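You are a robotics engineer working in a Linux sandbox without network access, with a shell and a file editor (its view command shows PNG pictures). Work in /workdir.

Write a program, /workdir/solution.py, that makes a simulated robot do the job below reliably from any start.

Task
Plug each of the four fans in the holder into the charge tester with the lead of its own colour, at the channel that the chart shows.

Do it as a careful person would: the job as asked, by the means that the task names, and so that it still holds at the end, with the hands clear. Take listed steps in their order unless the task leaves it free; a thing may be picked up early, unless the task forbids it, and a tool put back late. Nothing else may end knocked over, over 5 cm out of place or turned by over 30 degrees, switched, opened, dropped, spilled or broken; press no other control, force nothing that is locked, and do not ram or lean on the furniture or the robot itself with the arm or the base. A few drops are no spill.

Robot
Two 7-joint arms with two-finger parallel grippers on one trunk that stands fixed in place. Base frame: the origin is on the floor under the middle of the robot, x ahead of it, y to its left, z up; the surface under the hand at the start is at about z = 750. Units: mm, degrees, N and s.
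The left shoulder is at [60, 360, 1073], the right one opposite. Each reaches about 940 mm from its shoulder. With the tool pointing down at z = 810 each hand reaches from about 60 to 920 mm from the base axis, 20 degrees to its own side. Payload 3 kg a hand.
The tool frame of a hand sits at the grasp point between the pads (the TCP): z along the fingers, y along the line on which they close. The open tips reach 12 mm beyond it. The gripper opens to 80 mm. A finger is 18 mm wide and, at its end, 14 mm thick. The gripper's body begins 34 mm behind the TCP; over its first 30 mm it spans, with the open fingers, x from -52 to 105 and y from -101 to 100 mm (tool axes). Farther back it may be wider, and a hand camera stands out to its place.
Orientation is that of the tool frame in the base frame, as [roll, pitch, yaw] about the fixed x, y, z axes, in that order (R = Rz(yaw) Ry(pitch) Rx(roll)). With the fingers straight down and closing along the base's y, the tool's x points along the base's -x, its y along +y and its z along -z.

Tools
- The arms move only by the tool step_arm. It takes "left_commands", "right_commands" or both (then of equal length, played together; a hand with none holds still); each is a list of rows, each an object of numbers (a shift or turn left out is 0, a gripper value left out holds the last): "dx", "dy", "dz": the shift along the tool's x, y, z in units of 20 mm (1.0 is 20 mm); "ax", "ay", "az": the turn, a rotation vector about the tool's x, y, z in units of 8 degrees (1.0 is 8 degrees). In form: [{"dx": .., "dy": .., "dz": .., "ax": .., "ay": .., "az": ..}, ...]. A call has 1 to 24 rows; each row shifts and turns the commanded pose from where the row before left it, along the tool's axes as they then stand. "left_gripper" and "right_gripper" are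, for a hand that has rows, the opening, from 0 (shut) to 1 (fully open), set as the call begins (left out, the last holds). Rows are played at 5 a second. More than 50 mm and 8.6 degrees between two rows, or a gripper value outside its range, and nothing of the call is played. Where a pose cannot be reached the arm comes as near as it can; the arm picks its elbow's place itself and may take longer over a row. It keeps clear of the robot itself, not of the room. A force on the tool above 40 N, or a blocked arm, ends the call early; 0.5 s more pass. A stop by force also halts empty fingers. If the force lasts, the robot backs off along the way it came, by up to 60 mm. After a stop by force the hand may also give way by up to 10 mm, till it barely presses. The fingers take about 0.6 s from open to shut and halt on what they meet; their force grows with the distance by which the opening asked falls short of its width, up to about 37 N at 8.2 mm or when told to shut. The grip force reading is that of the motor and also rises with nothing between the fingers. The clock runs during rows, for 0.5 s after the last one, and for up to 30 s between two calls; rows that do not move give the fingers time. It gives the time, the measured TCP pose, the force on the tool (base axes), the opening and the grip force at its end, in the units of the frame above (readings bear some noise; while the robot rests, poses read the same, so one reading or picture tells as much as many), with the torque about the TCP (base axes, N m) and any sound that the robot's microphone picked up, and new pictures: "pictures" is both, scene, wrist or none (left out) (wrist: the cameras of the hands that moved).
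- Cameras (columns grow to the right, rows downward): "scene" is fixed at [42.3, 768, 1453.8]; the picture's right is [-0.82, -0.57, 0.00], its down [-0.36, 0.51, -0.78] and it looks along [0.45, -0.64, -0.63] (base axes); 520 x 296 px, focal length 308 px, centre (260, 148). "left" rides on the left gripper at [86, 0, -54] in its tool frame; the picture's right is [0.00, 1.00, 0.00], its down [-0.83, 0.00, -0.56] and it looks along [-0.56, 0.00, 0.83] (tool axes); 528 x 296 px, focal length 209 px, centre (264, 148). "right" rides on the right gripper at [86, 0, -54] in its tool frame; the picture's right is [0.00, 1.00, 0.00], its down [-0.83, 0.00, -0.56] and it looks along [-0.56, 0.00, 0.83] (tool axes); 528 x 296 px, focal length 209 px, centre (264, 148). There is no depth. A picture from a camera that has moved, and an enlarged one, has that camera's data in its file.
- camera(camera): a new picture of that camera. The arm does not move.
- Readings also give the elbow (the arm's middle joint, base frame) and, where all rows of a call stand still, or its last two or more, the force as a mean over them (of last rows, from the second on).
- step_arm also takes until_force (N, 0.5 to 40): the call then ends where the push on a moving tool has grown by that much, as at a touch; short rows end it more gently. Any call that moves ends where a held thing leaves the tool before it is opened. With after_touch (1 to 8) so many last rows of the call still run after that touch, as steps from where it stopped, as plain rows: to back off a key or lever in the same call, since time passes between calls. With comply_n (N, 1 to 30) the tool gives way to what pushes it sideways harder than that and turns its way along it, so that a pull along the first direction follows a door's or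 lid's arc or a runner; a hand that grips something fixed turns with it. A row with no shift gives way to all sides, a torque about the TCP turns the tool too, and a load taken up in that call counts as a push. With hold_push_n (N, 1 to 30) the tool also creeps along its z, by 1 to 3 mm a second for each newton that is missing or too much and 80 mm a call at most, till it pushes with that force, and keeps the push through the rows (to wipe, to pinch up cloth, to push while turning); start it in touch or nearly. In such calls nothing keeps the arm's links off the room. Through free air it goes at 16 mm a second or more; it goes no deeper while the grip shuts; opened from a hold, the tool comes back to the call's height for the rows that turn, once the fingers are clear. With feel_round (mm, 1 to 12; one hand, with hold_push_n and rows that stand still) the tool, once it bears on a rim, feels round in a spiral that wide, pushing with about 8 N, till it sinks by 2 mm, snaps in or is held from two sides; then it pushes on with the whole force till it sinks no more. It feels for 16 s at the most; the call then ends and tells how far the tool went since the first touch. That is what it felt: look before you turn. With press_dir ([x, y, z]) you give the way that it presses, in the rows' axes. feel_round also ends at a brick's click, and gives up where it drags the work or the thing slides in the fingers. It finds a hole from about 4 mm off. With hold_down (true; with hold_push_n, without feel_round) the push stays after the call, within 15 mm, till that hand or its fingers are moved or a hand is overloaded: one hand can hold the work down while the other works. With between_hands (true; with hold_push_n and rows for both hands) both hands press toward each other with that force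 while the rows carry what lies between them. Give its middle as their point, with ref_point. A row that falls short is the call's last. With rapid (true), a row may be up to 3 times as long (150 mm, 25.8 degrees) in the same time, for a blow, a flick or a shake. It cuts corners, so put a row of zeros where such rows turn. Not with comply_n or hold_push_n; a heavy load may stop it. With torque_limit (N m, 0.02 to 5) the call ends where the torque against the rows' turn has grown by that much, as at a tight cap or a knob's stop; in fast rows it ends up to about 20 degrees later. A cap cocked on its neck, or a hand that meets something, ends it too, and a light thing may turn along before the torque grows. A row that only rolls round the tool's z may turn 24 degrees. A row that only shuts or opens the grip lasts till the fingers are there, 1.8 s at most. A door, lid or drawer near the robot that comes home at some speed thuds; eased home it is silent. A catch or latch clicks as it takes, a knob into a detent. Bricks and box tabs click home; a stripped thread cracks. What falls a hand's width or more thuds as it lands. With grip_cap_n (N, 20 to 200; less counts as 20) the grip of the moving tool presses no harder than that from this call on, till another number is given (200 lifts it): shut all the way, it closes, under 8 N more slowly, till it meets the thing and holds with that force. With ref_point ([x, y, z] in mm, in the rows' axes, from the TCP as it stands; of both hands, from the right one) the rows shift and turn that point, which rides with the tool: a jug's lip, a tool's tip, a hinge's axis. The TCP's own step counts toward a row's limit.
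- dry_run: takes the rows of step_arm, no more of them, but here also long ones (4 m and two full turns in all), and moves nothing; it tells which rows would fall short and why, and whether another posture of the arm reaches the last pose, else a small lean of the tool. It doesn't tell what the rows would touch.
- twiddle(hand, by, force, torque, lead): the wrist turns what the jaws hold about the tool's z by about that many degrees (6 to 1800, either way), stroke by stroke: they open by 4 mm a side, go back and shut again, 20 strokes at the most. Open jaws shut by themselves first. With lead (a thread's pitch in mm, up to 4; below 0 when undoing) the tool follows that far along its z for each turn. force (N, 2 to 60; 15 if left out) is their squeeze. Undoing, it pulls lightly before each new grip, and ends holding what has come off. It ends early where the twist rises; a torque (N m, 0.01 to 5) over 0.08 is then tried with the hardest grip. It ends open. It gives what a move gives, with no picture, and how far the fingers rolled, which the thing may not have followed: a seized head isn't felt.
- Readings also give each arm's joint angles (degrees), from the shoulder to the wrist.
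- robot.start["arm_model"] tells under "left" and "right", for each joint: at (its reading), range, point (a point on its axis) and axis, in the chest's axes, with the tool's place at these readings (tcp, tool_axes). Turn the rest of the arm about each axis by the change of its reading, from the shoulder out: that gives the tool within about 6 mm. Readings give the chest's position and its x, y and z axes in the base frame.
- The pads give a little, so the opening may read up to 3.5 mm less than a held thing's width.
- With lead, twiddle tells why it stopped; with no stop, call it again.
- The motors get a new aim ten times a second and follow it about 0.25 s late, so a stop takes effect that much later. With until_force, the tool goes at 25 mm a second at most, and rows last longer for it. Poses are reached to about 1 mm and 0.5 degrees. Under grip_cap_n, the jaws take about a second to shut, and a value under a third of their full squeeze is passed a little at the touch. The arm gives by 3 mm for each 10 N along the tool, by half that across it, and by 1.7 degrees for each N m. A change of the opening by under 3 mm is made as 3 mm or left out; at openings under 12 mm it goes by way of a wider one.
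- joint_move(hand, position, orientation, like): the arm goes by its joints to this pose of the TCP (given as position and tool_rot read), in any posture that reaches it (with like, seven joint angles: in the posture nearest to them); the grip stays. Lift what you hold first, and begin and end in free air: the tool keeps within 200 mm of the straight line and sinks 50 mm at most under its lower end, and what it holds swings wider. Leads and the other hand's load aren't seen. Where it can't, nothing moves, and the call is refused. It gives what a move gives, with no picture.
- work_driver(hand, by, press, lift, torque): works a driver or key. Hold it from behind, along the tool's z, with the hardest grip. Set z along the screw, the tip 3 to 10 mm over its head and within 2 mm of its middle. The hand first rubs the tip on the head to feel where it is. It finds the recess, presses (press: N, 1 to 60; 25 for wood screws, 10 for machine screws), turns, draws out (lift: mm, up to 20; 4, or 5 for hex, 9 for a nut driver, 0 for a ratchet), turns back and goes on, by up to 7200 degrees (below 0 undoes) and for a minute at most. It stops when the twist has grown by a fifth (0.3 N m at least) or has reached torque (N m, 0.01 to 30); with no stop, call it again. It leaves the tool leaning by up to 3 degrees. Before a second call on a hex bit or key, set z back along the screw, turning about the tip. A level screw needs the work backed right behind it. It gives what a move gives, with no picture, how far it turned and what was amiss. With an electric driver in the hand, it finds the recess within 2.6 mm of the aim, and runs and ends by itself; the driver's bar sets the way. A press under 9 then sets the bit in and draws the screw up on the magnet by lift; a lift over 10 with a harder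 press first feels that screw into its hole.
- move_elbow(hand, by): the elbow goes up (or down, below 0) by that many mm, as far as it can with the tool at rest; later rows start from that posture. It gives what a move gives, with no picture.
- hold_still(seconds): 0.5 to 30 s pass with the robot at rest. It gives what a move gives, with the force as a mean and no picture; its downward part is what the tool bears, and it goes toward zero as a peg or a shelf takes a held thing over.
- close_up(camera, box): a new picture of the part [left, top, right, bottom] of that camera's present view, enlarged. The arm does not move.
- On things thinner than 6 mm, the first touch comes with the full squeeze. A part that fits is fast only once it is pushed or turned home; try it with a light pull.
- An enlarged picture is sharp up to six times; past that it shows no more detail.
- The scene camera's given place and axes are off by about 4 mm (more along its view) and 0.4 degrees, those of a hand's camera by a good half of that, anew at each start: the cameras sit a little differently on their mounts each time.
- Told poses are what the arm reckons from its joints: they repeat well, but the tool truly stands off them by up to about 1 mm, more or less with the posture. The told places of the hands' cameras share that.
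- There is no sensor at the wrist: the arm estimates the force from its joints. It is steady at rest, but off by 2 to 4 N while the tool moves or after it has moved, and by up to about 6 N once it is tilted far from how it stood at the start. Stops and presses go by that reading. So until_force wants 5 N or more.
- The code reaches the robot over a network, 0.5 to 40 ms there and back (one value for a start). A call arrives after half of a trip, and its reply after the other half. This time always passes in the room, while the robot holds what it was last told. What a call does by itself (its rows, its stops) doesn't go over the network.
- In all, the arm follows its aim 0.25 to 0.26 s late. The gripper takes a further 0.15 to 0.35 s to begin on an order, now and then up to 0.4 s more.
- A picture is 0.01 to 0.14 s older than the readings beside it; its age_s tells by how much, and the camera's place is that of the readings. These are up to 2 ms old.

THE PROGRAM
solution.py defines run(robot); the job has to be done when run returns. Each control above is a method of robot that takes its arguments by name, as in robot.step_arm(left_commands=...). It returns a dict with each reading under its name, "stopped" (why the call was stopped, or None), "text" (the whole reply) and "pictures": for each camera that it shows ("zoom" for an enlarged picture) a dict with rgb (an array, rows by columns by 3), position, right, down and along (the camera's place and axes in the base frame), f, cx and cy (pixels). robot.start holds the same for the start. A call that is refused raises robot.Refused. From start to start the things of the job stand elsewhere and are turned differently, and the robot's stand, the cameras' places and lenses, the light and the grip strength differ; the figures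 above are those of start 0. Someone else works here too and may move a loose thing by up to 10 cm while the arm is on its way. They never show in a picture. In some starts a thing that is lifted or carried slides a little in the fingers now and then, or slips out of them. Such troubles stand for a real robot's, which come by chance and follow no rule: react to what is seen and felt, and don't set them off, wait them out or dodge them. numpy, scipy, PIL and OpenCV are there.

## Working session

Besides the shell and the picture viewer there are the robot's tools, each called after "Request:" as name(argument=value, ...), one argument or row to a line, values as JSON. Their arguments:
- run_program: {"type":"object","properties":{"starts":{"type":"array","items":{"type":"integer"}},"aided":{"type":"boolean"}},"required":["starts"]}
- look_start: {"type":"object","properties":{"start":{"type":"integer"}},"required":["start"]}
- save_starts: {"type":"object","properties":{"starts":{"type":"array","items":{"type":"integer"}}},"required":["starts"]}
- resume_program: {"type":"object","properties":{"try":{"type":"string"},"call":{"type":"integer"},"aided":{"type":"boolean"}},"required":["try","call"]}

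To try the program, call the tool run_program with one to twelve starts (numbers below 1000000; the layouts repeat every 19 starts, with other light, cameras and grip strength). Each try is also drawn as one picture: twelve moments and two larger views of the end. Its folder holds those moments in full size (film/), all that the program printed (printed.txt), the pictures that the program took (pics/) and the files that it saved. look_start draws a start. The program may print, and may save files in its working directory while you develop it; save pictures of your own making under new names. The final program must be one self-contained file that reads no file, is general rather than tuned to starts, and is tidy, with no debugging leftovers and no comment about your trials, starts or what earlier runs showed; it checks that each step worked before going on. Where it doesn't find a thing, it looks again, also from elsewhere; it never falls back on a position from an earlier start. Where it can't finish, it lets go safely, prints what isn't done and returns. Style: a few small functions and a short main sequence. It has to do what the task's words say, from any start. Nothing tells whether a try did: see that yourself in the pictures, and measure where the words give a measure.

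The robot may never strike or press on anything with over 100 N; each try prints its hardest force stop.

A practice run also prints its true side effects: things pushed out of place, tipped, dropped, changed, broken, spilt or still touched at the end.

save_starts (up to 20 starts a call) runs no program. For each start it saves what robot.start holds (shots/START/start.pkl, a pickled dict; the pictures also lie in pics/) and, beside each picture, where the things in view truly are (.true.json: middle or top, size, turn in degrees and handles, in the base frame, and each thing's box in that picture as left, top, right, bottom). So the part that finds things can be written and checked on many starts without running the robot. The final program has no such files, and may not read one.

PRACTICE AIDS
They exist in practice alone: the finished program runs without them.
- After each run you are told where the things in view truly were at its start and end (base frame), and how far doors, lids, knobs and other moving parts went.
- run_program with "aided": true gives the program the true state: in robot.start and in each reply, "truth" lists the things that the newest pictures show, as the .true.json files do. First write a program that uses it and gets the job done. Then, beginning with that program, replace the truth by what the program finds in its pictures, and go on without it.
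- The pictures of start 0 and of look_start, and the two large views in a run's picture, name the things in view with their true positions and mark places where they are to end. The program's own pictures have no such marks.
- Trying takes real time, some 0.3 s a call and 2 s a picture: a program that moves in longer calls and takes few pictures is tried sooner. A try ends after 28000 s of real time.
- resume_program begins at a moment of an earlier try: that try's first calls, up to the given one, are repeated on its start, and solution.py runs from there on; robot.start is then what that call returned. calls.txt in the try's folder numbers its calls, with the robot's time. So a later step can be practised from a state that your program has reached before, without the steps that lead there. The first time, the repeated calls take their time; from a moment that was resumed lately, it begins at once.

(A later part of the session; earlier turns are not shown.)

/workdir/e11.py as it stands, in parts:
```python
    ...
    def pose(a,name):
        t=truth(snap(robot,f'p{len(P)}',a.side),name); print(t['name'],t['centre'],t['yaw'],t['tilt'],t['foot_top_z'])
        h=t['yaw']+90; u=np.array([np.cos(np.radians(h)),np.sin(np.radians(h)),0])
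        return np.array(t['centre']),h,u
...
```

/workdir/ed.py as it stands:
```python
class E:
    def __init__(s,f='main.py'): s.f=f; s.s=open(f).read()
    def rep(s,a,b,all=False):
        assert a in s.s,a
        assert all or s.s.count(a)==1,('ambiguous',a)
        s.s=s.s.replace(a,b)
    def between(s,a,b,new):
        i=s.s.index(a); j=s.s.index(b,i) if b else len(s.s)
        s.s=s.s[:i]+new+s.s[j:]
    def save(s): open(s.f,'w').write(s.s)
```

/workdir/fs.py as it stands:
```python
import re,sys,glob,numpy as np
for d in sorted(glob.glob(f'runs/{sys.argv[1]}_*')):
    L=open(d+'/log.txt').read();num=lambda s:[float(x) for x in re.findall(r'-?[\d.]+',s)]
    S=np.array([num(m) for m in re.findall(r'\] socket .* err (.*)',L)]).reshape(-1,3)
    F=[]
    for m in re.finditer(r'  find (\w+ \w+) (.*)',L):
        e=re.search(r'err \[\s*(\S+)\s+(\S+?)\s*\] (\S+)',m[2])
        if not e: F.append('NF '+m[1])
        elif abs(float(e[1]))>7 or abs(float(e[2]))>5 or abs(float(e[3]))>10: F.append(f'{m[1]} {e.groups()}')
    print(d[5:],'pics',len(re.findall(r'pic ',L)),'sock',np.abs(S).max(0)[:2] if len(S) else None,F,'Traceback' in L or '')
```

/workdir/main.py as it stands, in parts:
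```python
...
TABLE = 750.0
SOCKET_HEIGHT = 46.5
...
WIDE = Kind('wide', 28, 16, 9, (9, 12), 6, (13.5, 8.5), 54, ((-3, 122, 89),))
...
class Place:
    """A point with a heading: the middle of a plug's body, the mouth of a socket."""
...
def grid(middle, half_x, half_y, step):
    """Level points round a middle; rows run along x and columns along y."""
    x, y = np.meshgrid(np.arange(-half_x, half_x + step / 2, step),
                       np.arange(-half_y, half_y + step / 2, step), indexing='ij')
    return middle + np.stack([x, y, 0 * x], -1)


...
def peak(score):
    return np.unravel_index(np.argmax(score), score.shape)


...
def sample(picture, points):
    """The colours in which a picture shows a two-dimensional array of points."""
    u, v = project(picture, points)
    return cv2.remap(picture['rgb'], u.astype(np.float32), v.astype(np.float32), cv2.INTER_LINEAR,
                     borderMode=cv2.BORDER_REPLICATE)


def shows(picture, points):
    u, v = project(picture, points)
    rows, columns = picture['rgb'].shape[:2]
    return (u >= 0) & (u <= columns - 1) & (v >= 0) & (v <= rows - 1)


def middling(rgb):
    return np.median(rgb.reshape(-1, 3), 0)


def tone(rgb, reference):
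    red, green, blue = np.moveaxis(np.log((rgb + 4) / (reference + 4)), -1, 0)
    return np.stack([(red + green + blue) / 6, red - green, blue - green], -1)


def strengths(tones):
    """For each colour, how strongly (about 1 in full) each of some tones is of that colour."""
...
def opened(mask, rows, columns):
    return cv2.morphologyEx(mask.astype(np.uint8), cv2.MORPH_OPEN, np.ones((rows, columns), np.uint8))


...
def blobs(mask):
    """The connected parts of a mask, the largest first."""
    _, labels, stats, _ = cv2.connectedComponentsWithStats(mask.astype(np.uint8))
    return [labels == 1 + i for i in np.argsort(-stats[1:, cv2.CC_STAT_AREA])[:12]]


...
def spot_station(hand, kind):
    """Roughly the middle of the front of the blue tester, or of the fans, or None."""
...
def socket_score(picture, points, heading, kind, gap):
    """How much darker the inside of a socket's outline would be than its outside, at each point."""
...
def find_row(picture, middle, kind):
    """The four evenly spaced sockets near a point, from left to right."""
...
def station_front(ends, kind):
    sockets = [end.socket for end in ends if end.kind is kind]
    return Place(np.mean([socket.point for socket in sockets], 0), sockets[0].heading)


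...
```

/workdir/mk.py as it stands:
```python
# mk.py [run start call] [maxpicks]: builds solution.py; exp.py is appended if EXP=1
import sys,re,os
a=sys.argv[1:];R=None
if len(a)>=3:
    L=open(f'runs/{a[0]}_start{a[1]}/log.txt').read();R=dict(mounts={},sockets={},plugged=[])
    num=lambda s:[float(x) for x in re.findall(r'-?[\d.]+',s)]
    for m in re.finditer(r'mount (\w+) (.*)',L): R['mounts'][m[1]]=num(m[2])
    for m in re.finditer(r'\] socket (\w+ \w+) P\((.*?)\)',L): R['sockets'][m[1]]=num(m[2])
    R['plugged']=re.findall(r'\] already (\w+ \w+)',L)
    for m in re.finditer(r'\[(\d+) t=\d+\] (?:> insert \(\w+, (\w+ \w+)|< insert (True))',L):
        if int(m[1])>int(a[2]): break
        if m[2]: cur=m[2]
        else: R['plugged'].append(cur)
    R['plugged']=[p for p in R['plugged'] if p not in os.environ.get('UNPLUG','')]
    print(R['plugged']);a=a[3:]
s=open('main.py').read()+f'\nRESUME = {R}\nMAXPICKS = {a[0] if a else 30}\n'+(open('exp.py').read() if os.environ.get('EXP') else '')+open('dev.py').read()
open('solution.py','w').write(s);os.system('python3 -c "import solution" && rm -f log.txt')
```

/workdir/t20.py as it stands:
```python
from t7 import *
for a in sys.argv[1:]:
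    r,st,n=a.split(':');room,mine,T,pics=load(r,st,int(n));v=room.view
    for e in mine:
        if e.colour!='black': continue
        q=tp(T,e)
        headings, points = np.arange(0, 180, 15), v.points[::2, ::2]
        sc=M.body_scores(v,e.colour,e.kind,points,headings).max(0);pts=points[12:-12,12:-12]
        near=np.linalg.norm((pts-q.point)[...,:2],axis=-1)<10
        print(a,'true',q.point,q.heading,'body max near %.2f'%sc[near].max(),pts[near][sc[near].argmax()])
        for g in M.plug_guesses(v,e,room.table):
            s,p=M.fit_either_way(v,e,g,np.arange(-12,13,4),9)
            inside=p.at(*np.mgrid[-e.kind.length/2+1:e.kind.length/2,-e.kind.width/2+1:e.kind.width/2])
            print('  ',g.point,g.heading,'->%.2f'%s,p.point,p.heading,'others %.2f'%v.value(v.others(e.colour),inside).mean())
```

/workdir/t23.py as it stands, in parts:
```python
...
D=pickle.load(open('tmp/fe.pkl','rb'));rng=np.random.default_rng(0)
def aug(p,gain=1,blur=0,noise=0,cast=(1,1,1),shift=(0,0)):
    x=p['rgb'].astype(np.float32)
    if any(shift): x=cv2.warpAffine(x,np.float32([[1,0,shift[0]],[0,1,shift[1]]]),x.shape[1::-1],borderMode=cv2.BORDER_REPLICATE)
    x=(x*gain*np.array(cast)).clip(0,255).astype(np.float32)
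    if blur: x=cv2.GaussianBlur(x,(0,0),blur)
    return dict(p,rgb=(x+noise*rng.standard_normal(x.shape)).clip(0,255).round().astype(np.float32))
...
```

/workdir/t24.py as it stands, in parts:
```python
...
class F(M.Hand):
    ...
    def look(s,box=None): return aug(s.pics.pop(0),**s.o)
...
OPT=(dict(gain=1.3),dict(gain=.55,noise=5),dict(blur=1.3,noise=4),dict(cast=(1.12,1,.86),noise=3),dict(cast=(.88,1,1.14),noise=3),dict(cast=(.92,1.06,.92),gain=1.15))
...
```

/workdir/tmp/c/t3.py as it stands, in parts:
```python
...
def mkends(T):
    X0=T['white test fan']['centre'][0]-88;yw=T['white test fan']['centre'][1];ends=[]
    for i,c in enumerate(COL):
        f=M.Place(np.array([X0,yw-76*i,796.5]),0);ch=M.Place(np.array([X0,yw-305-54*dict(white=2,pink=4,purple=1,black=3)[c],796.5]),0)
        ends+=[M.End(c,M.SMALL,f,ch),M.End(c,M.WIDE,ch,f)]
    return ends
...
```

View /workdir/tmp/s.png

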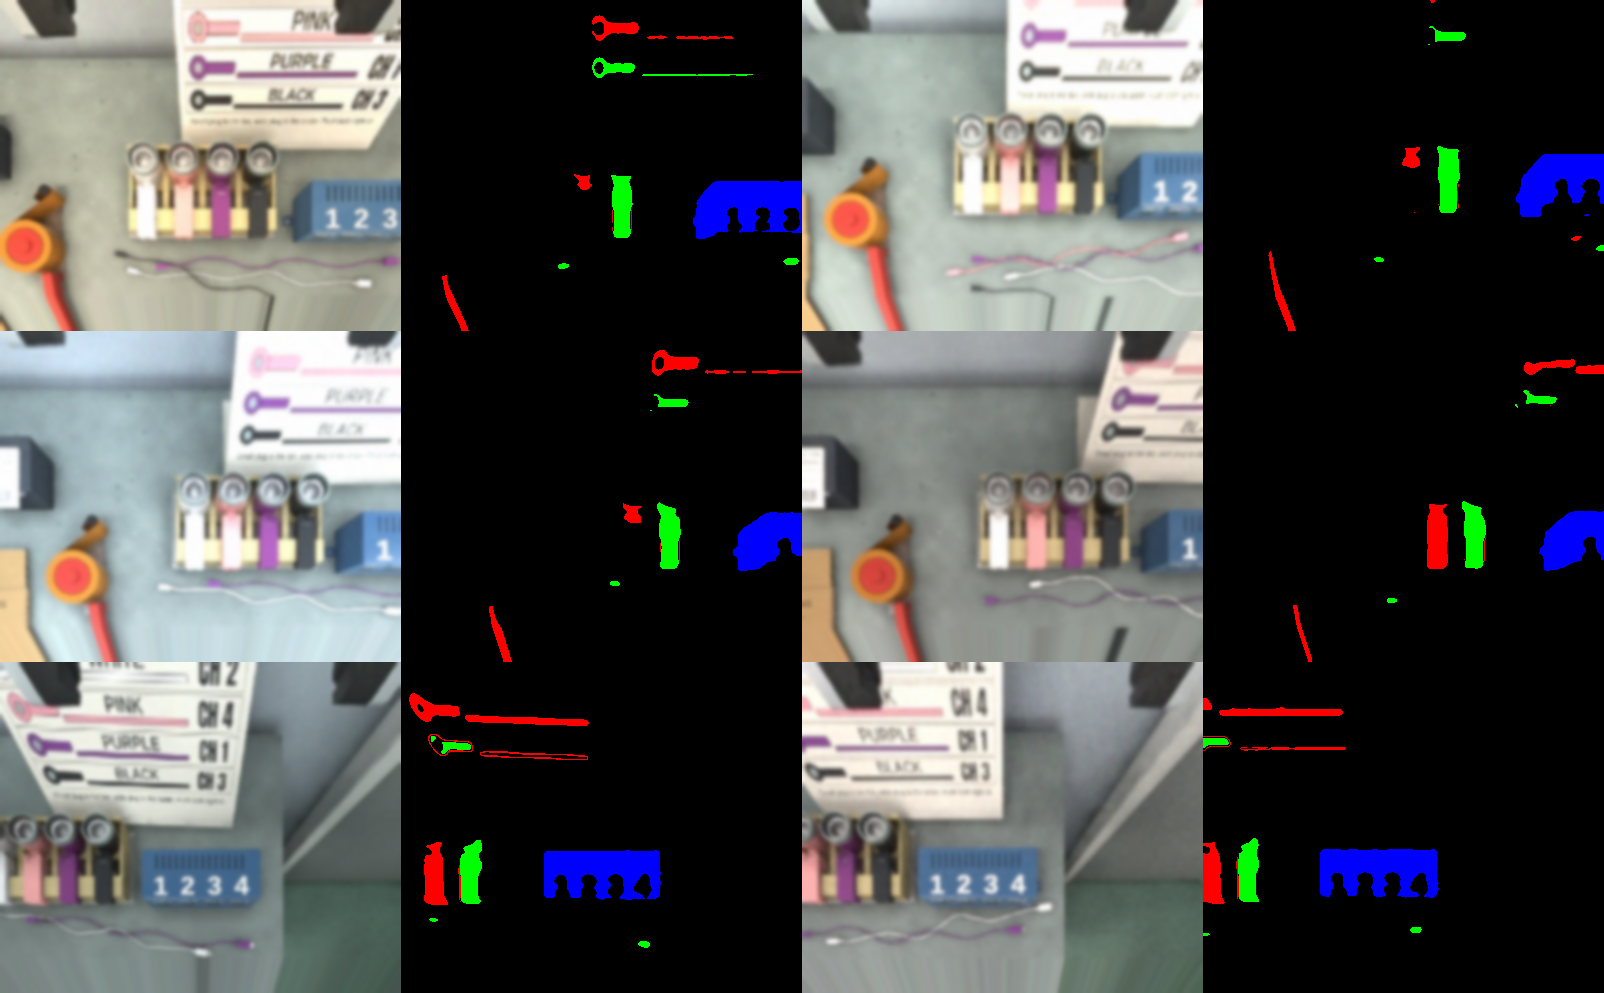

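```bash
cd /workdir && python3 - <<'E'
from ed import E
e=E()
e.between('def spot_station(','def socket_score(','''def spot_station(hand, kind):
    """Roughly the middle of the front of the blue tester, or of the purple fan, or None."""
    points = grid(np.array([650, hand.pose[1], TABLE + kind.blocks[0][2]]), 330, 400, 2)
    picture = hand.look()
    tones = tone(cv2.GaussianBlur(sample(picture, points), (0, 0), 2), middling(picture['rgb']))
    mask = (tones[..., 1] < -0.15) & (tones[..., 2] > 0.15) if kind is WIDE else strengths(tones)['purple'] > 0.4
    for part in blobs(opened(mask & shows(picture, points), 10, 10))[:1]:
        return np.array([points[part][:, 0].min() + 15, points[part][:, 1].mean(), TABLE + SOCKET_HEIGHT])
    return None


''')
e.save()
E
cat > t25.py <<'E'
from t24 import *
def one(st):
    d=D[st];out=[]
    T=[p['truth'] for p in d['front'].values() if 'white test fan' in p['truth']][0];ends=mkends(T)
    for side,kind in (('right',M.WIDE),('left',M.SMALL)):
        pics=[p for k,p in d['front'].items() if k[-1]==side[0]][1:7]
        true=M.station_front(ends,kind).point
        for i,o in enumerate(({},)+OPT):
            h=F(side,pics,o);h.pose=pics[0]['pose'];m=M.spot_station(h,kind)
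            out.append((side,i,'spot',np.r_[999,999] if m is None else (m-true)[:2]))
            if m is not None and i in (0,2,3):
                r=M.find_row(aug(pics[1],**o),m,kind);e=np.r_[(np.mean([s.point for s in r],0)-true)[:2],r[0].heading]
                if abs(e).max()>5: print(st,side,i,e)
    return out
if __name__=='__main__':
    with Pool(2) as p: R=sum(p.map(one,list(D)),[])
    for key in sorted({r[:3] for r in R}):
        v=np.array([r[3] for r in R if r[:3]==key]);print(key,v.min(0),v.max(0))
E
time python3 t25.py
```

```text
20 left 3 [ 71.  -26.7   0. ]
22 left 3 [ 72.  -27.9   0. ]
24 left 3 [ 69. -25.  -1.]
25 left 3 [ 71.  -26.3   0. ]
27 left 3 [ 73.  -25.8  -1. ]
6 left 3 [ 74.  -26.7   1. ]
101 left 3 [ 71.  -26.8  -1. ]
102 left 3 [ 71.  -26.5   1. ]
110 left 3 [ 70.  -27.2   0. ]
('left', 0, 'spot') [  7. -37.] [ 15.  -30.1]
('left', 1, 'spot') [  7. -37.] [ 15.  -29.9]
('left', 2, 'spot') [  7. -37.] [ 17.  -30.1]
('left', 3, 'spot') [  7. -37.] [ 17. -30.]
('left', 4, 'spot') [  7. -37.] [ 17.  -29.8]
('left', 5, 'spot') [  7. -37.] [ 15.  -29.8]
('left', 6, 'spot') [  7. -37.] [ 15.  -29.9]
('right', 0, 'spot') [-17.   -2.8] [17.   9.2]
('right', 1, 'spot') [-17.   -3.4] [17.   9.2]
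('right', 2, 'spot') [7.  0.7] [19.   9.1]
('right', 3, 'spot') [-17.   -3.4] [17.   9.3]
('right', 4, 'spot') [-17.   -0.8] [17.   9.4]
('right', 5, 'spot') [-17.   -3.2] [17.   9.3]
('right', 6, 'spot') [-17.   -2.4] [17.   9.3]
real	0m59.906s
user	1m40.866s
sys	0m5.636s
```

```bash
cd /workdir && python3 - <<'E'
from ed import E
e=E()
e.rep('''    points = grid(middle, 80, 220, 1)
''','''    points = grid(middle, 90, 240, 1)
''')
e.rep('''        total = sum(np.sqrt(np.roll(score, -shift, (0, 1))) for shift in shifts)
''','''        total = sum(np.sqrt(np.roll(score, -shift, (0, 1))) for shift in shifts)[45:-45]
''')
e.rep('''Place(points[peak(total)], heading)''','''Place(points[45:-45][peak(total)], heading)''')
e.save()
E
time python3 t25.py | grep -v spot; python3 t24.py; EXP=1 python3 mk.py
```

```text
48 left 3 [-2.  75.5  0. ]
25 left 3 [-1.  76.7  0. ]
107 left 3 [-4.  77.5  0. ]
109 left 3 [-1.  76.5 -1. ]
43
24 left {'blur': 1.3, 'noise': 4} NONE
109 left {'blur': 1.3, 'noise': 4} NONE
110 left {'blur': 1.3, 'noise': 4} NONE
real	1m2.663s
user	1m44.762s
sys	0m8.255s
```

Request:
run_program(
  starts=[211,212,213,214,215,225,226,227,228,229,230,231],
  aided=true,
)

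```text
start 211: the program ran to its end; ended at 82 s after 51 calls; force stops 0; side effects: none; picture: runs/032_start211/film.png
truly, at the start (base frame, mm): white lead middle [511.0, 38.0, 752.0]; small white plug middle [508.0, 302.0, 754.0], turned 1.0 degrees; wide white plug middle [513.0, -230.0, 754.0], turned -179.0 degrees; pink lead middle [452.0, 118.0, 752.0]; small pink plug middle [500.0, 378.0, 754.0], turned -10.0 degrees; wide pink plug middle [403.0, -145.0, 754.0], turned 170.0 degrees; purple lead middle [558.0, 102.0, 752.0]; small purple plug middle [563.0, 366.0, 754.0], turned -1.0 degrees; wide purple plug middle [551.0, -165.0, 754.0], turned 179.0 degrees; black lead middle [451.0, 90.0, 753.0]; small black plug middle [429.0, 350.0, 754.0], turned 5.0 degrees; wide black plug middle [481.0, -174.0, 754.0], turned -174.0 degrees; pink test fan middle [698.0, 264.0, 804.0], turned -180.0 degrees; white test fan middle [698.0, 340.0, 804.0], turned -180.0 degrees; purple test fan middle [698.0, 188.0, 804.0], turned -180.0 degrees; black test fan middle [698.0, 112.0, 804.0], turned -180.0 degrees
truly, at the end (base frame, mm): white lead middle [511.0, 38.0, 752.0]; small white plug middle [508.0, 302.0, 754.0], turned 1.0 degrees; wide white plug middle [513.0, -230.0, 754.0], turned -179.0 degrees; pink lead middle [452.0, 118.0, 752.0]; small pink plug middle [500.0, 378.0, 754.0], turned -10.0 degrees; wide pink plug middle [403.0, -145.0, 754.0], turned 170.0 degrees; purple lead middle [558.0, 102.0, 752.0]; small purple plug middle [563.0, 366.0, 754.0], turned -1.0 degrees; wide purple plug middle [551.0, -165.0, 754.0], turned 179.0 degrees; black lead middle [451.0, 90.0, 753.0]; small black plug middle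 [429.0, 350.0, 754.0], turned 5.0 degrees; wide black plug middle [481.0, -174.0, 754.0], turned -174.0 degrees; red tape gun middle [559.0, 574.0, 779.0], turned 10.0 degrees; white test fan middle [698.0, 340.0, 804.0], turned -180.0 degrees; pink test fan middle [698.0, 264.0, 804.0], turned -180.0 degrees

start 212: the program ran to its end; ended at 80 s after 52 calls; force stops 0; side effects: none; picture: runs/032_start212/film.png
truly, at the start (base frame, mm): white lead middle [423.0, 52.0, 752.0]; wide white plug middle [384.0, -212.0, 754.0], turned 171.0 degrees; pink lead middle [478.0, 185.0, 752.0]; wide pink plug middle [523.0, -75.0, 754.0], turned -166.0 degrees; purple lead middle [472.0, 131.0, 754.0]; wide purple plug middle [499.0, -129.0, 754.0], turned -168.0 degrees; black lead middle [377.0, 130.0, 752.0]; wide black plug middle [348.0, -136.0, 754.0], turned 174.0 degrees; pink test fan middle [648.0, 314.0, 804.0], turned -180.0 degrees; white test fan middle [648.0, 390.0, 804.0], turned -180.0 degrees; purple test fan middle [648.0, 238.0, 804.0], turned -180.0 degrees; black test fan middle [648.0, 162.0, 804.0], turned -180.0 degrees; wiring chart middle [869.0, 110.0, 883.0], turned -90.0 degrees; red tape gun middle [509.0, 624.0, 779.0], turned 10.0 degrees
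truly, at the end (base frame, mm): white lead middle [423.0, 52.0, 752.0]; small white plug middle [431.0, 312.0, 754.0], turned 12.0 degrees; wide white plug middle [384.0, -212.0, 754.0], turned 171.0 degrees; pink lead middle [478.0, 185.0, 752.0]; small pink plug middle [440.0, 444.0, 754.0], turned 8.0 degrees; wide pink plug middle [523.0, -75.0, 754.0], turned -166.0 degrees; purple lead middle [472.0, 131.0, 754.0]; small purple plug middle [470.0, 390.0, 754.0], turned -3.0 degrees; wide purple plug middle [499.0, -129.0, 754.0], turned -168.0 degrees; black lead middle [377.0, 130.0, 752.0]; small black plug middle [404.0, 393.0, 754.0], turned -6.0 degrees; wide black plug middle [348.0, -136.0, 754.0], turned 174.0 degrees; red tape gun middle [509.0, 624.0, 779.0], turned 10.0 degrees; white test fan middle [648.0, 390.0, 804.0], turned -180.0 degrees; pink test fan middle [648.0, 314.0, 804.0], turned -180.0 degrees; purple test fan middle [648.0, 238.0, 804.0], turned -180.0 degrees

start 213: the program ran to its end; ended at 77 s after 50 calls; force stops 0; side effects: none; picture: runs/032_start213/film.png
truly, at the start (base frame, mm): white lead middle [464.0, 53.0, 752.0]; wide white plug middle [509.0, -206.0, 754.0], turned -170.0 degrees; pink lead middle [270.0, 121.0, 752.0]; wide pink plug middle [264.0, -144.0, 754.0], turned 178.0 degrees; purple lead middle [444.0, 127.0, 753.0]; wide purple plug middle [455.0, -135.0, 754.0], turned -177.0 degrees; black lead middle [274.0, 52.0, 753.0]; wide black plug middle [293.0, -207.0, 754.0], turned -178.0 degrees; white test fan middle [598.0, 390.0, 804.0], turned -180.0 degrees; pink test fan middle [598.0, 314.0, 804.0], turned -180.0 degrees; purple test fan middle [598.0, 238.0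, 804.0], turned -180.0 degrees; black test fan middle [598.0, 162.0, 804.0], turned -180.0 degrees; red tape gun middle [459.0, 624.0, 779.0], turned 10.0 degrees; wiring chart middle [819.0, 110.0, 883.0], turned -90.0 degrees
truly, at the end (base frame, mm): white lead middle [464.0, 53.0, 752.0]; small white plug middle [429.0, 311.0, 754.0], turned 3.0 degrees; wide white plug middle [509.0, -206.0, 754.0], turned -170.0 degrees; pink lead middle [270.0, 121.0, 752.0]; small pink plug middle [284.0, 380.0, 754.0], turned 2.0 degrees; wide pink plug middle [264.0, -144.0, 754.0], turned 178.0 degrees; purple lead middle [444.0, 127.0, 753.0]; small purple plug middle [444.0, 384.0, 754.0], turned 7.0 degrees; wide purple plug middle [455.0, -135.0, 754.0], turned -177.0 degrees; black lead middle [274.0, 52.0, 753.0]; small black plug middle [263.0, 308.0, 754.0], turned -2.0 degrees; wide black plug middle [293.0, -207.0, 754.0], turned -178.0 degrees; white test fan middle [598.0, 390.0, 804.0], turned -180.0 degrees; red tape gun middle [459.0, 624.0, 779.0], turned 10.0 degrees; pink test fan middle [598.0, 314.0, 804.0], turned -180.0 degrees; purple test fan middle [598.0, 238.0, 804.0], turned -180.0 degrees

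start 214: the program ran to its end; ended at 75 s after 50 calls; force stops 0; side effects: none; picture: runs/032_start214/film.png
truly, at the start (base frame, mm): white lead middle [423.0, 10.0, 752.0]; wide white plug middle [422.0, -257.0, 754.0], turned 180.0 degrees; pink lead middle [320.0, 83.0, 752.0]; wide pink plug middle [300.0, -184.0, 754.0], turned 176.0 degrees; purple lead middle [474.0, 16.0, 752.0]; small purple plug middle [472.0, 280.0, 754.0], turned 0.0 degrees; wide purple plug middle [475.0, -252.0, 754.0], turned -180.0 degrees; black lead middle [380.0, 97.0, 752.0]; wide black plug middle [350.0, -169.0, 754.0], turned 174.0 degrees; pink test fan middle [598.0, 214.0, 804.0], turned -180.0 degrees; purple test fan middle [598.0, 138.0, 804.0], turned -180.0 degrees; white test fan middle [598.0, 290.0, 804.0], turned -180.0 degrees; black test fan middle [598.0, 62.0, 804.0], turned -180.0 degrees; wiring chart middle [819.0, 10.0, 883.0], turned -90.0 degrees; red tape gun middle [459.0, 524.0, 779.0], turned 10.0 degrees
truly, at the end (base frame, mm): white lead middle [423.0, 10.0, 752.0]; small white plug middle [424.0, 274.0, 754.0], turned 0.0 degrees; wide white plug middle [422.0, -257.0, 754.0], turned 180.0 degrees; pink lead middle [320.0, 83.0, 752.0]; small pink plug middle [338.0, 347.0, 754.0], turned -4.0 degrees; wide pink plug middle [300.0, -184.0, 754.0], turned 176.0 degrees; purple lead middle [474.0, 16.0, 752.0]; small purple plug middle [472.0, 280.0, 754.0], turned 0.0 degrees; wide purple plug middle [475.0, -252.0, 754.0], turned -180.0 degrees; black lead middle [380.0, 97.0, 752.0]; small black plug middle [409.0, 359.0, 754.0], turned -6.0 degrees; wide black plug middle [350.0, -169.0, 754.0],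 turned 174.0 degrees; red tape gun middle [459.0, 524.0, 779.0], turned 10.0 degrees; white test fan middle [598.0, 290.0, 804.0], turned -180.0 degrees; shipping label middle [680.0, 670.0, 825.0], turned -90.0 degrees; pink test fan middle [598.0, 214.0, 804.0], turned -180.0 degrees

start 215: the program ran to its end; ended at 77 s after 50 calls; force stops 0; side effects: none; picture: runs/032_start215/film.png
truly, at the start (base frame, mm): white lead middle [455.0, 8.0, 752.0]; small white plug middle [484.0, 262.0, 754.0], turned 9.0 degrees; wide white plug middle [404.0, -252.0, 754.0], turned 171.0 degrees; pink lead middle [290.0, 75.0, 752.0]; wide pink plug middle [291.0, -192.0, 754.0], turned -180.0 degrees; purple lead middle [450.0, 105.0, 753.0]; small purple plug middle [448.0, 365.0, 754.0], turned 0.0 degrees; wide purple plug middle [454.0, -157.0, 754.0], turned -175.0 degrees; black lead middle [372.0, 111.0, 752.0]; wide black plug middle [373.0, -156.0, 754.0], turned -180.0 degrees; purple test fan middle [598.0, 188.0, 804.0], turned -180.0 degrees; pink test fan middle [598.0, 264.0, 804.0], turned -180.0 degrees; black test fan middle [598.0, 112.0, 804.0], turned -180.0 degrees; wiring chart middle [811.0, -47.0, 883.0], turned -91.0 degrees; white test fan middle [598.0, 340.0, 804.0], turned -180.0 degrees
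truly, at the end (base frame, mm): white lead middle [455.0, 8.0, 752.0]; small white plug middle [484.0, 262.0, 754.0], turned 9.0 degrees; wide white plug middle [404.0, -252.0, 754.0], turned 171.0 degrees; pink lead middle [290.0, 75.0, 752.0]; small pink plug middle [288.0, 340.0, 754.0], turned 0.0 degrees; wide pink plug middle [291.0, -192.0, 754.0], turned -180.0 degrees; purple lead middle [450.0, 105.0, 753.0]; small purple plug middle [448.0, 365.0, 754.0], turned 0.0 degrees; wide purple plug middle [454.0, -157.0, 754.0], turned -175.0 degrees; black lead middle [372.0, 111.0, 752.0]; small black plug middle [370.0, 375.0, 754.0], turned 0.0 degrees; wide black plug middle [373.0, -156.0, 754.0], turned -180.0 degrees; red tape gun middle [459.0, 574.0, 779.0], turned 10.0 degrees; white test fan middle [598.0, 340.0, 804.0], turned -180.0 degrees; pink test fan middle [598.0, 264.0, 804.0], turned -180.0 degrees; purple test fan middle [598.0, 188.0, 804.0], turned -180.0 degrees

start 225: the program ran to its end; ended at 74 s after 50 calls; force stops 0; side effects: none; picture: runs/032_start225/film.png
truly, at the start (base frame, mm): white lead middle [402.0, -31.0, 753.0]; small white plug middle [443.0, 229.0, 754.0], turned -18.0 degrees; wide white plug middle [368.0, -296.0, 754.0], turned 174.0 degrees; pink lead middle [310.0, 50.0, 752.0]; wide pink plug middle [287.0, -217.0, 754.0], turned 175.0 degrees; purple lead middle [422.0, 31.0, 754.0]; small purple plug middle [420.0, 290.0, 757.0], turned -13.0 degrees; wide purple plug middle [432.0, -233.0, 754.0], turned -179.0 degrees; black lead middle [399.0, 80.0, 752.0]; small black plug middle [428.0, 340.0, 754.0], turned -3.0 degrees; wide black plug middle [359.0, -182.0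, 754.0], turned 165.0 degrees; pink test fan middle [598.0, 214.0, 804.0], turned -180.0 degrees; white test fan middle [598.0, 290.0, 804.0], turned -180.0 degrees; purple test fan middle [598.0, 138.0, 804.0], turned -180.0 degrees; black test fan middle [598.0, 62.0, 804.0], turned -180.0 degrees; wiring chart middle [818.0, -67.0, 883.0], turned -91.0 degrees
truly, at the end (base frame, mm): white lead middle [402.0, -31.0, 753.0]; small white plug middle [443.0, 229.0, 754.0], turned -18.0 degrees; wide white plug middle [368.0, -296.0, 754.0], turned 174.0 degrees; pink lead middle [310.0, 50.0, 752.0]; small pink plug middle [333.0, 313.0, 754.0], turned -5.0 degrees; wide pink plug middle [287.0, -217.0, 754.0], turned 175.0 degrees; purple lead middle [422.0, 31.0, 754.0]; small purple plug middle [420.0, 290.0, 757.0], turned -13.0 degrees; wide purple plug middle [432.0, -233.0, 754.0], turned -179.0 degrees; black lead middle [399.0, 80.0, 752.0]; small black plug middle [428.0, 340.0, 754.0], turned -3.0 degrees; wide black plug middle [359.0, -182.0, 754.0], turned 165.0 degrees; red tape gun middle [459.0, 524.0, 779.0], turned 10.0 degrees; white test fan middle [598.0, 290.0, 804.0], turned -180.0 degrees; shipping label middle [680.0, 670.0, 825.0], turned -90.0 degrees; pink test fan middle [598.0, 214.0, 804.0], turned -180.0 degrees

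start 226: the program ran to its end; ended at 75 s after 50 calls; force stops 0; side effects: none; picture: runs/032_start226/film.png
truly, at the start (base frame, mm): white lead middle [431.0, 63.0, 752.0]; wide white plug middle [422.0, -204.0, 754.0], turned 178.0 degrees; pink lead middle [315.0, 118.0, 752.0]; wide pink plug middle [330.0, -148.0, 754.0], turned -171.0 degrees; purple lead middle [470.0, 149.0, 752.0]; wide purple plug middle [477.0, -118.0, 754.0], turned -179.0 degrees; black lead middle [334.0, 61.0, 752.0]; wide black plug middle [303.0, -204.0, 754.0], turned 174.0 degrees; white test fan middle [598.0, 390.0, 804.0], turned -180.0 degrees; pink test fan middle [598.0, 314.0, 804.0], turned -180.0 degrees; purple test fan middle [598.0, 238.0, 804.0], turned -180.0 degrees; black test fan middle [598.0, 162.0, 804.0], turned -180.0 degrees; red tape gun middle [459.0, 624.0, 779.0], turned 10.0 degrees; wiring chart middle [821.0, 119.0, 883.0], turned -89.0 degrees
truly, at the end (base frame, mm): white lead middle [431.0, 63.0, 752.0]; small white plug middle [440.0, 327.0, 754.0], turned -2.0 degrees; wide white plug middle [422.0, -204.0, 754.0], turned 178.0 degrees; pink lead middle [315.0, 118.0, 752.0]; small pink plug middle [317.0, 383.0, 754.0], turned 0.0 degrees; wide pink plug middle [330.0, -148.0, 754.0], turned -171.0 degrees; purple lead middle [470.0, 149.0, 752.0]; small purple plug middle [463.0, 413.0, 754.0], turned 2.0 degrees; wide purple plug middle [477.0, -118.0, 754.0], turned -179.0 degrees; black lead middle [334.0, 61.0, 752.0]; small black plug middle [363.0, 324.0, 754.0], turned -6.0 degrees; wide black plug middle [303.0, -204.0, 754.0], turned 174.0 degrees; white test fan middle [598.0, 390.0,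 804.0], turned -180.0 degrees; red tape gun middle [459.0, 624.0, 779.0], turned 10.0 degrees; pink test fan middle [598.0, 314.0, 804.0], turned -180.0 degrees; purple test fan middle [598.0, 238.0, 804.0], turned -180.0 degrees

start 227: the program ran to its end; ended at 77 s after 51 calls; force stops 0; side effects: none; picture: runs/032_start227/film.png
truly, at the start (base frame, mm): white lead middle [368.0, 3.0, 752.0]; wide white plug middle [410.0, -261.0, 754.0], turned -171.0 degrees; pink lead middle [428.0, 22.0, 753.0]; wide pink plug middle [452.0, -242.0, 754.0], turned -176.0 degrees; purple lead middle [509.0, 92.0, 752.0]; small purple plug middle [526.0, 356.0, 754.0], turned -4.0 degrees; wide purple plug middle [491.0, -175.0, 754.0], turned 176.0 degrees; black lead middle [413.0, 72.0, 752.0]; wide black plug middle [418.0, -192.0, 754.0], turned -179.0 degrees; pink test fan middle [648.0, 264.0, 804.0], turned -180.0 degrees; purple test fan middle [648.0, 188.0, 804.0], turned -180.0 degrees; white test fan middle [648.0, 340.0, 804.0], turned -180.0 degrees; black test fan middle [648.0, 112.0, 804.0], turned -180.0 degrees; wiring chart middle [870.0, 41.0, 883.0], turned -90.0 degrees; red tape gun middle [509.0, 574.0, 779.0], turned 10.0 degrees
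truly, at the end (base frame, mm): white lead middle [368.0, 3.0, 752.0]; small white plug middle [326.0, 264.0, 754.0], turned 9.0 degrees; wide white plug middle [410.0, -261.0, 754.0], turned -171.0 degrees; pink lead middle [428.0, 22.0, 753.0]; small pink plug middle [385.0, 279.0, 754.0], turned 9.0 degrees; wide pink plug middle [452.0, -242.0, 754.0], turned -176.0 degrees; purple lead middle [509.0, 92.0, 752.0]; small purple plug middle [526.0, 356.0, 754.0], turned -4.0 degrees; wide purple plug middle [491.0, -175.0, 754.0], turned 176.0 degrees; black lead middle [413.0, 72.0, 752.0]; small black plug middle [401.0, 332.0, 754.0], turned 3.0 degrees; wide black plug middle [418.0, -192.0, 754.0], turned -179.0 degrees; red tape gun middle [509.0, 574.0, 779.0], turned 10.0 degrees; white test fan middle [648.0, 340.0, 804.0], turned -180.0 degrees; pink test fan middle [648.0, 264.0, 804.0], turned -180.0 degrees; shipping label middle [730.0, 720.0, 825.0], turned -90.0 degrees

start 228: the program ran to its end; ended at 80 s after 51 calls; force stops 0; side effects: none; picture: runs/032_start228/film.png
truly, at the start (base frame, mm): white lead middle [447.0, 53.0, 753.0]; small white plug middle [405.0, 312.0, 754.0], turned 8.0 degrees; wide white plug middle [495.0, -208.0, 754.0], turned -170.0 degrees; pink lead middle [401.0, 237.0, 753.0]; wide pink plug middle [391.0, -25.0, 755.0], turned 171.0 degrees; purple lead middle [450.0, 110.0, 752.0]; small purple plug middle [459.0, 374.0, 754.0], turned -2.0 degrees; wide purple plug middle [438.0, -157.0, 754.0], turned 178.0 degrees; black lead middle [381.0, 115.0, 752.0]; wide black plug middle [384.0, -150.0, 754.0], turned -178.0 degrees; pink test fan middle [598.0, 314.0, 804.0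], turned -180.0 degrees; white test fan middle [598.0, 390.0, 804.0], turned -180.0 degrees; purple test fan middle [598.0, 238.0, 804.0], turned -180.0 degrees; black test fan middle [598.0, 162.0, 804.0], turned -180.0 degrees; wiring chart middle [813.0, 127.0, 883.0], turned -90.0 degrees
truly, at the end (base frame, mm): white lead middle [447.0, 53.0, 753.0]; small white plug middle [405.0, 312.0, 754.0], turned 8.0 degrees; wide white plug middle [495.0, -208.0, 754.0], turned -170.0 degrees; pink lead middle [401.0, 237.0, 753.0]; small pink plug middle [394.0, 496.0, 754.0], turned -2.0 degrees; wide pink plug middle [391.0, -25.0, 755.0], turned 171.0 degrees; purple lead middle [450.0, 110.0, 752.0]; small purple plug middle [459.0, 374.0, 754.0], turned -2.0 degrees; wide purple plug middle [438.0, -157.0, 754.0], turned 178.0 degrees; black lead middle [381.0, 115.0, 752.0]; small black plug middle [373.0, 376.0, 754.0], turned 3.0 degrees; wide black plug middle [384.0, -150.0, 754.0], turned -178.0 degrees; white test fan middle [598.0, 390.0, 804.0], turned -180.0 degrees; red tape gun middle [459.0, 624.0, 779.0], turned 10.0 degrees; pink test fan middle [598.0, 314.0, 804.0], turned -180.0 degrees; purple test fan middle [598.0, 238.0, 804.0], turned -180.0 degrees

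start 229: the program ran to its end; ended at 78 s after 51 calls; force stops 0; side effects: none; picture: runs/032_start229/film.png
truly, at the start (base frame, mm): white lead middle [454.0, 154.0, 752.0]; small white plug middle [504.0, 411.0, 754.0], turned -11.0 degrees; wide white plug middle [403.0, -106.0, 754.0], turned 170.0 degrees; pink lead middle [324.0, 8.0, 754.0]; small pink plug middle [309.0, 271.0, 754.0], turned 3.0 degrees; wide pink plug middle [336.0, -258.0, 754.0], turned 178.0 degrees; purple lead middle [452.0, 55.0, 753.0]; small purple plug middle [484.0, 314.0, 754.0], turned -5.0 degrees; wide purple plug middle [421.0, -208.0, 754.0], turned 173.0 degrees; black lead middle [328.0, 12.0, 752.0]; small black plug middle [350.0, 274.0, 754.0], turned -6.0 degrees; wide black plug middle [300.0, -254.0, 754.0], turned 175.0 degrees; pink test fan middle [598.0, 264.0, 804.0], turned -180.0 degrees; purple test fan middle [598.0, 188.0, 804.0], turned -180.0 degrees; white test fan middle [598.0, 340.0, 804.0], turned -180.0 degrees; black test fan middle [598.0, 112.0, 804.0], turned -180.0 degrees
truly, at the end (base frame, mm): white lead middle [454.0, 154.0, 752.0]; small white plug middle [504.0, 411.0, 754.0], turned -11.0 degrees; wide white plug middle [403.0, -106.0, 754.0], turned 170.0 degrees; pink lead middle [324.0, 8.0, 754.0]; small pink plug middle [309.0, 271.0, 754.0], turned 3.0 degrees; wide pink plug middle [336.0, -258.0, 754.0], turned 178.0 degrees; purple lead middle [452.0, 55.0, 753.0]; small purple plug middle [484.0, 314.0, 754.0], turned -5.0 degrees; wide purple plug middle [421.0, -208.0, 754.0], turned 173.0 degrees; black lead middle [328.0, 12.0, 752.0]; small black plug middle [350.0, 274.0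, 754.0], turned -6.0 degrees; wide black plug middle [300.0, -254.0, 754.0], turned 175.0 degrees; red tape gun middle [459.0, 574.0, 779.0], turned 10.0 degrees; white test fan middle [598.0, 340.0, 804.0], turned -180.0 degrees; pink test fan middle [598.0, 264.0, 804.0], turned -180.0 degrees; shipping label middle [680.0, 720.0, 825.0], turned -90.0 degrees

start 230: the program ran to its end; ended at 75 s after 47 calls; force stops 0; side effects: none; picture: runs/032_start230/film.png
truly, at the start (base frame, mm): white lead middle [511.0, 38.0, 752.0]; small white plug middle [508.0, 302.0, 754.0], turned 1.0 degrees; wide white plug middle [513.0, -230.0, 754.0], turned -179.0 degrees; pink lead middle [452.0, 118.0, 752.0]; small pink plug middle [500.0, 378.0, 754.0], turned -10.0 degrees; wide pink plug middle [403.0, -145.0, 754.0], turned 170.0 degrees; purple lead middle [558.0, 102.0, 752.0]; small purple plug middle [563.0, 366.0, 754.0], turned -1.0 degrees; wide purple plug middle [551.0, -165.0, 754.0], turned 179.0 degrees; black lead middle [451.0, 90.0, 753.0]; wide black plug middle [481.0, -174.0, 754.0], turned -174.0 degrees; white test fan middle [698.0, 340.0, 804.0], turned -180.0 degrees; pink test fan middle [698.0, 264.0, 804.0], turned -180.0 degrees; purple test fan middle [698.0, 188.0, 804.0], turned -180.0 degrees; black test fan middle [698.0, 112.0, 804.0], turned -180.0 degrees; red tape gun middle [559.0, 574.0, 779.0], turned 10.0 degrees
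truly, at the end (base frame, mm): white lead middle [511.0, 38.0, 752.0]; small white plug middle [508.0, 302.0, 754.0], turned 1.0 degrees; wide white plug middle [513.0, -230.0, 754.0], turned -179.0 degrees; pink lead middle [452.0, 118.0, 752.0]; small pink plug middle [500.0, 378.0, 754.0], turned -10.0 degrees; wide pink plug middle [403.0, -145.0, 754.0], turned 170.0 degrees; purple lead middle [558.0, 102.0, 752.0]; small purple plug middle [563.0, 366.0, 754.0], turned -1.0 degrees; wide purple plug middle [551.0, -165.0, 754.0], turned 179.0 degrees; black lead middle [451.0, 90.0, 753.0]; small black plug middle [429.0, 350.0, 754.0], turned 5.0 degrees; wide black plug middle [481.0, -174.0, 754.0], turned -174.0 degrees; red tape gun middle [559.0, 574.0, 779.0], turned 10.0 degrees; white test fan middle [698.0, 340.0, 804.0], turned -180.0 degrees; pink test fan middle [698.0, 264.0, 804.0], turned -180.0 degrees

start 231: the program ran to its end; ended at 80 s after 49 calls; force stops 0; side effects: none; picture: runs/032_start231/film.png
truly, at the start (base frame, mm): white lead middle [423.0, 52.0, 752.0]; small white plug middle [431.0, 311.0, 754.0], turned 12.0 degrees; wide white plug middle [384.0, -213.0, 754.0], turned 171.0 degrees; pink lead middle [479.0, 185.0, 752.0]; small pink plug middle [440.0, 444.0, 754.0], turned 8.0 degrees; wide pink plug middle [523.0, -75.0, 754.0], turned -166.0 degrees; purple lead middle [472.0, 131.0, 754.0]; small purple plug middle [470.0, 390.0, 754.0], turned -3.0 degrees; wide purple plug middle [499.0, -130.0, 754.0], turned -168.0 degrees; black lead middle [377.0, 130.0, 752.0]; wide black plug middle [348.0, -136.0, 754.0], turned 174.0 degrees; pink test fan middle [648.0, 314.0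, 804.0], turned -180.0 degrees; purple test fan middle [648.0, 238.0, 804.0], turned -180.0 degrees; white test fan middle [648.0, 390.0, 804.0], turned -180.0 degrees; black test fan middle [648.0, 162.0, 804.0], turned -180.0 degrees; red tape gun middle [509.0, 624.0, 779.0], turned 10.0 degrees
truly, at the end (base frame, mm): white lead middle [423.0, 52.0, 752.0]; small white plug middle [431.0, 311.0, 754.0], turned 12.0 degrees; wide white plug middle [384.0, -213.0, 754.0], turned 171.0 degrees; pink lead middle [479.0, 185.0, 752.0]; small pink plug middle [440.0, 444.0, 754.0], turned 8.0 degrees; wide pink plug middle [523.0, -75.0, 754.0], turned -166.0 degrees; purple lead middle [472.0, 131.0, 754.0]; small purple plug middle [470.0, 390.0, 754.0], turned -3.0 degrees; wide purple plug middle [499.0, -130.0, 754.0], turned -168.0 degrees; black lead middle [377.0, 130.0, 752.0]; small black plug middle [404.0, 393.0, 754.0], turned -6.0 degrees; wide black plug middle [348.0, -136.0, 754.0], turned 174.0 degrees; red tape gun middle [509.0, 624.0, 779.0], turned 10.0 degrees; white test fan middle [648.0, 390.0, 804.0], turned -180.0 degrees; pink test fan middle [648.0, 314.0, 804.0], turned -180.0 degrees; purple test fan middle [648.0, 238.0, 804.0], turned -180.0 degrees
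```

```bash
cd /workdir && python3 fs.py 032
```

```text
032_start211 pics 19 sock [1.2 1.1] [] 
032_start212 pics 19 sock [1.8 0.4] [] 
032_start213 pics 19 sock [1.7 0.3] [] 
032_start214 pics 19 sock [1.9 0.5] [] 
032_start215 pics 19 sock [1.9 1.8] [] 
032_start225 pics 19 sock [1.5 0.4] [] 
032_start226 pics 19 sock [1.6 0.4] ['NF wide white'] 
032_start227 pics 19 sock [1.2 0.3] [] 
032_start228 pics 19 sock [2.8 2.4] [] 
032_start229 pics 19 sock [1.4 0.9] [] 
032_start230 pics 19 sock [1.8 1.1] ["small black ('-248.4', '5.1', '-151.0')"] 
032_start231 pics 19 sock [2.5 0.5] [] 
```

```bash
cd /workdir && grep -h "104  30\|mount" runs/032_start226/log.txt runs/032_start230/log.txt runs/032_start228/log.txt| cut -c1-60; grep "socket " runs/032_start228/log.txt | cut -c1-120; a=$(grep "104  30" runs/032_start226/log.txt | tail -1 | sed 's/^\[\([0-9]*\).*/\1/'); b=$(grep "104  30" runs/032_start230/log.txt | head -1 | sed 's/^\[\([0-9]*\).*/\1/'); python3 rp.py 032:226:$a 032:230:$b | sed 's/np.int64//; s/array//g'; python3 t20.py 032:230:$b
```

```text
[2 t=3] mount left [84.24, 0.69, -56.76]
[4 t=6] mount right [84.02, -2.67, -51.81]
[44 t=49]    pic 44l [104  30 424 210]
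[49 t=65]    pic 49r [104  30 424 210]
[2 t=2] mount left [85.37, -0.72, -55.35]
[4 t=5] mount right [84.91, -4.19, -53.56]
[41 t=46]    pic 41l [104  30 424 210]
[46 t=64]    pic 46r [104  30 424 210]
[2 t=3] mount left [83.58, -0.41, -53.58]
[4 t=5] mount right [84.24, 0.83, -52.19]
[44 t=50]    pic 44l [104  30 424 210]
[50 t=68]    pic 50r [104  30 424 210]
[39 t=46] socket small white P([507.2 392.1 796.5] 0) err [-2.8  2.1  0. ]
[39 t=46] socket wide white P([509.2 -23.2 796.5] 0) err [-0.8 -0.2  0. ]
[39 t=46] socket small pink P([507.2 316.4 796.5] 0) err [-2.8  2.4  0. ]
[39 t=46] socket wide pink P([ 509.4 -131.2  796.5] 0) err [-0.6 -0.2  0. ]
[39 t=46] socket small purple P([507.7 240.2 796.5] 0) err [-2.3  2.2  0. ]
[39 t=46] socket wide purple P([509.   30.9 796.5] 0) err [-1.  -0.1  0. ]
[39 t=46] socket small black P([508.1 164.3 796.5] 0) err [-1.9  2.3  0. ]
[39 t=46] socket wide black P([509.1 -77.  796.5] 0) err [-0.9 -0.   0. ]
032:226:49 white None (([ 422.2, -199.5]), -92.0) 0.51
032:226:49 pink (([ 329., -144.]), (-82)) (([ 329.3, -143.6]), -81.0) 0.97
032:226:49 purple (([ 476., -113.]), (-90)) (([ 476.9, -113.5]), -89.0) 0.99
032:226:49 black (([ 304., -198.]), (-98)) (([ 303.5, -199.5]), -96.0) 0.90
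032:230:41 white (([507., 301.]), (90)) (([508.1, 298.8]), 91.0) 0.92
032:230:41 pink (([498., 375.]), (79)) (([499.4, 374.8]), 80.0) 0.90
032:230:41 purple (([562., 364.]), (86)) (([562.9, 362.8]), 89.0) 0.85
032:230:41 black (([429., 348.]), (98)) (([429.3, 346.8]), 95.0) 0.86
032:230:41 true [429.3 346.8 754. ] 95.0 body max near 0.69 [430. 338. 754.]
   [430. 334. 754.] 90 ->0.73 [430. 341. 754.] 90 others 0.00
   [448.  94. 754.] 120 ->0.58 [449.  94. 754.] 128 others 0.13
   [448.  94. 754.] -60 ->0.70 [446.  98. 754.] -56 others 0.05
   [456.  80. 754.] 120 ->0.64 [462.  74. 754.] 128 others 0.00
```

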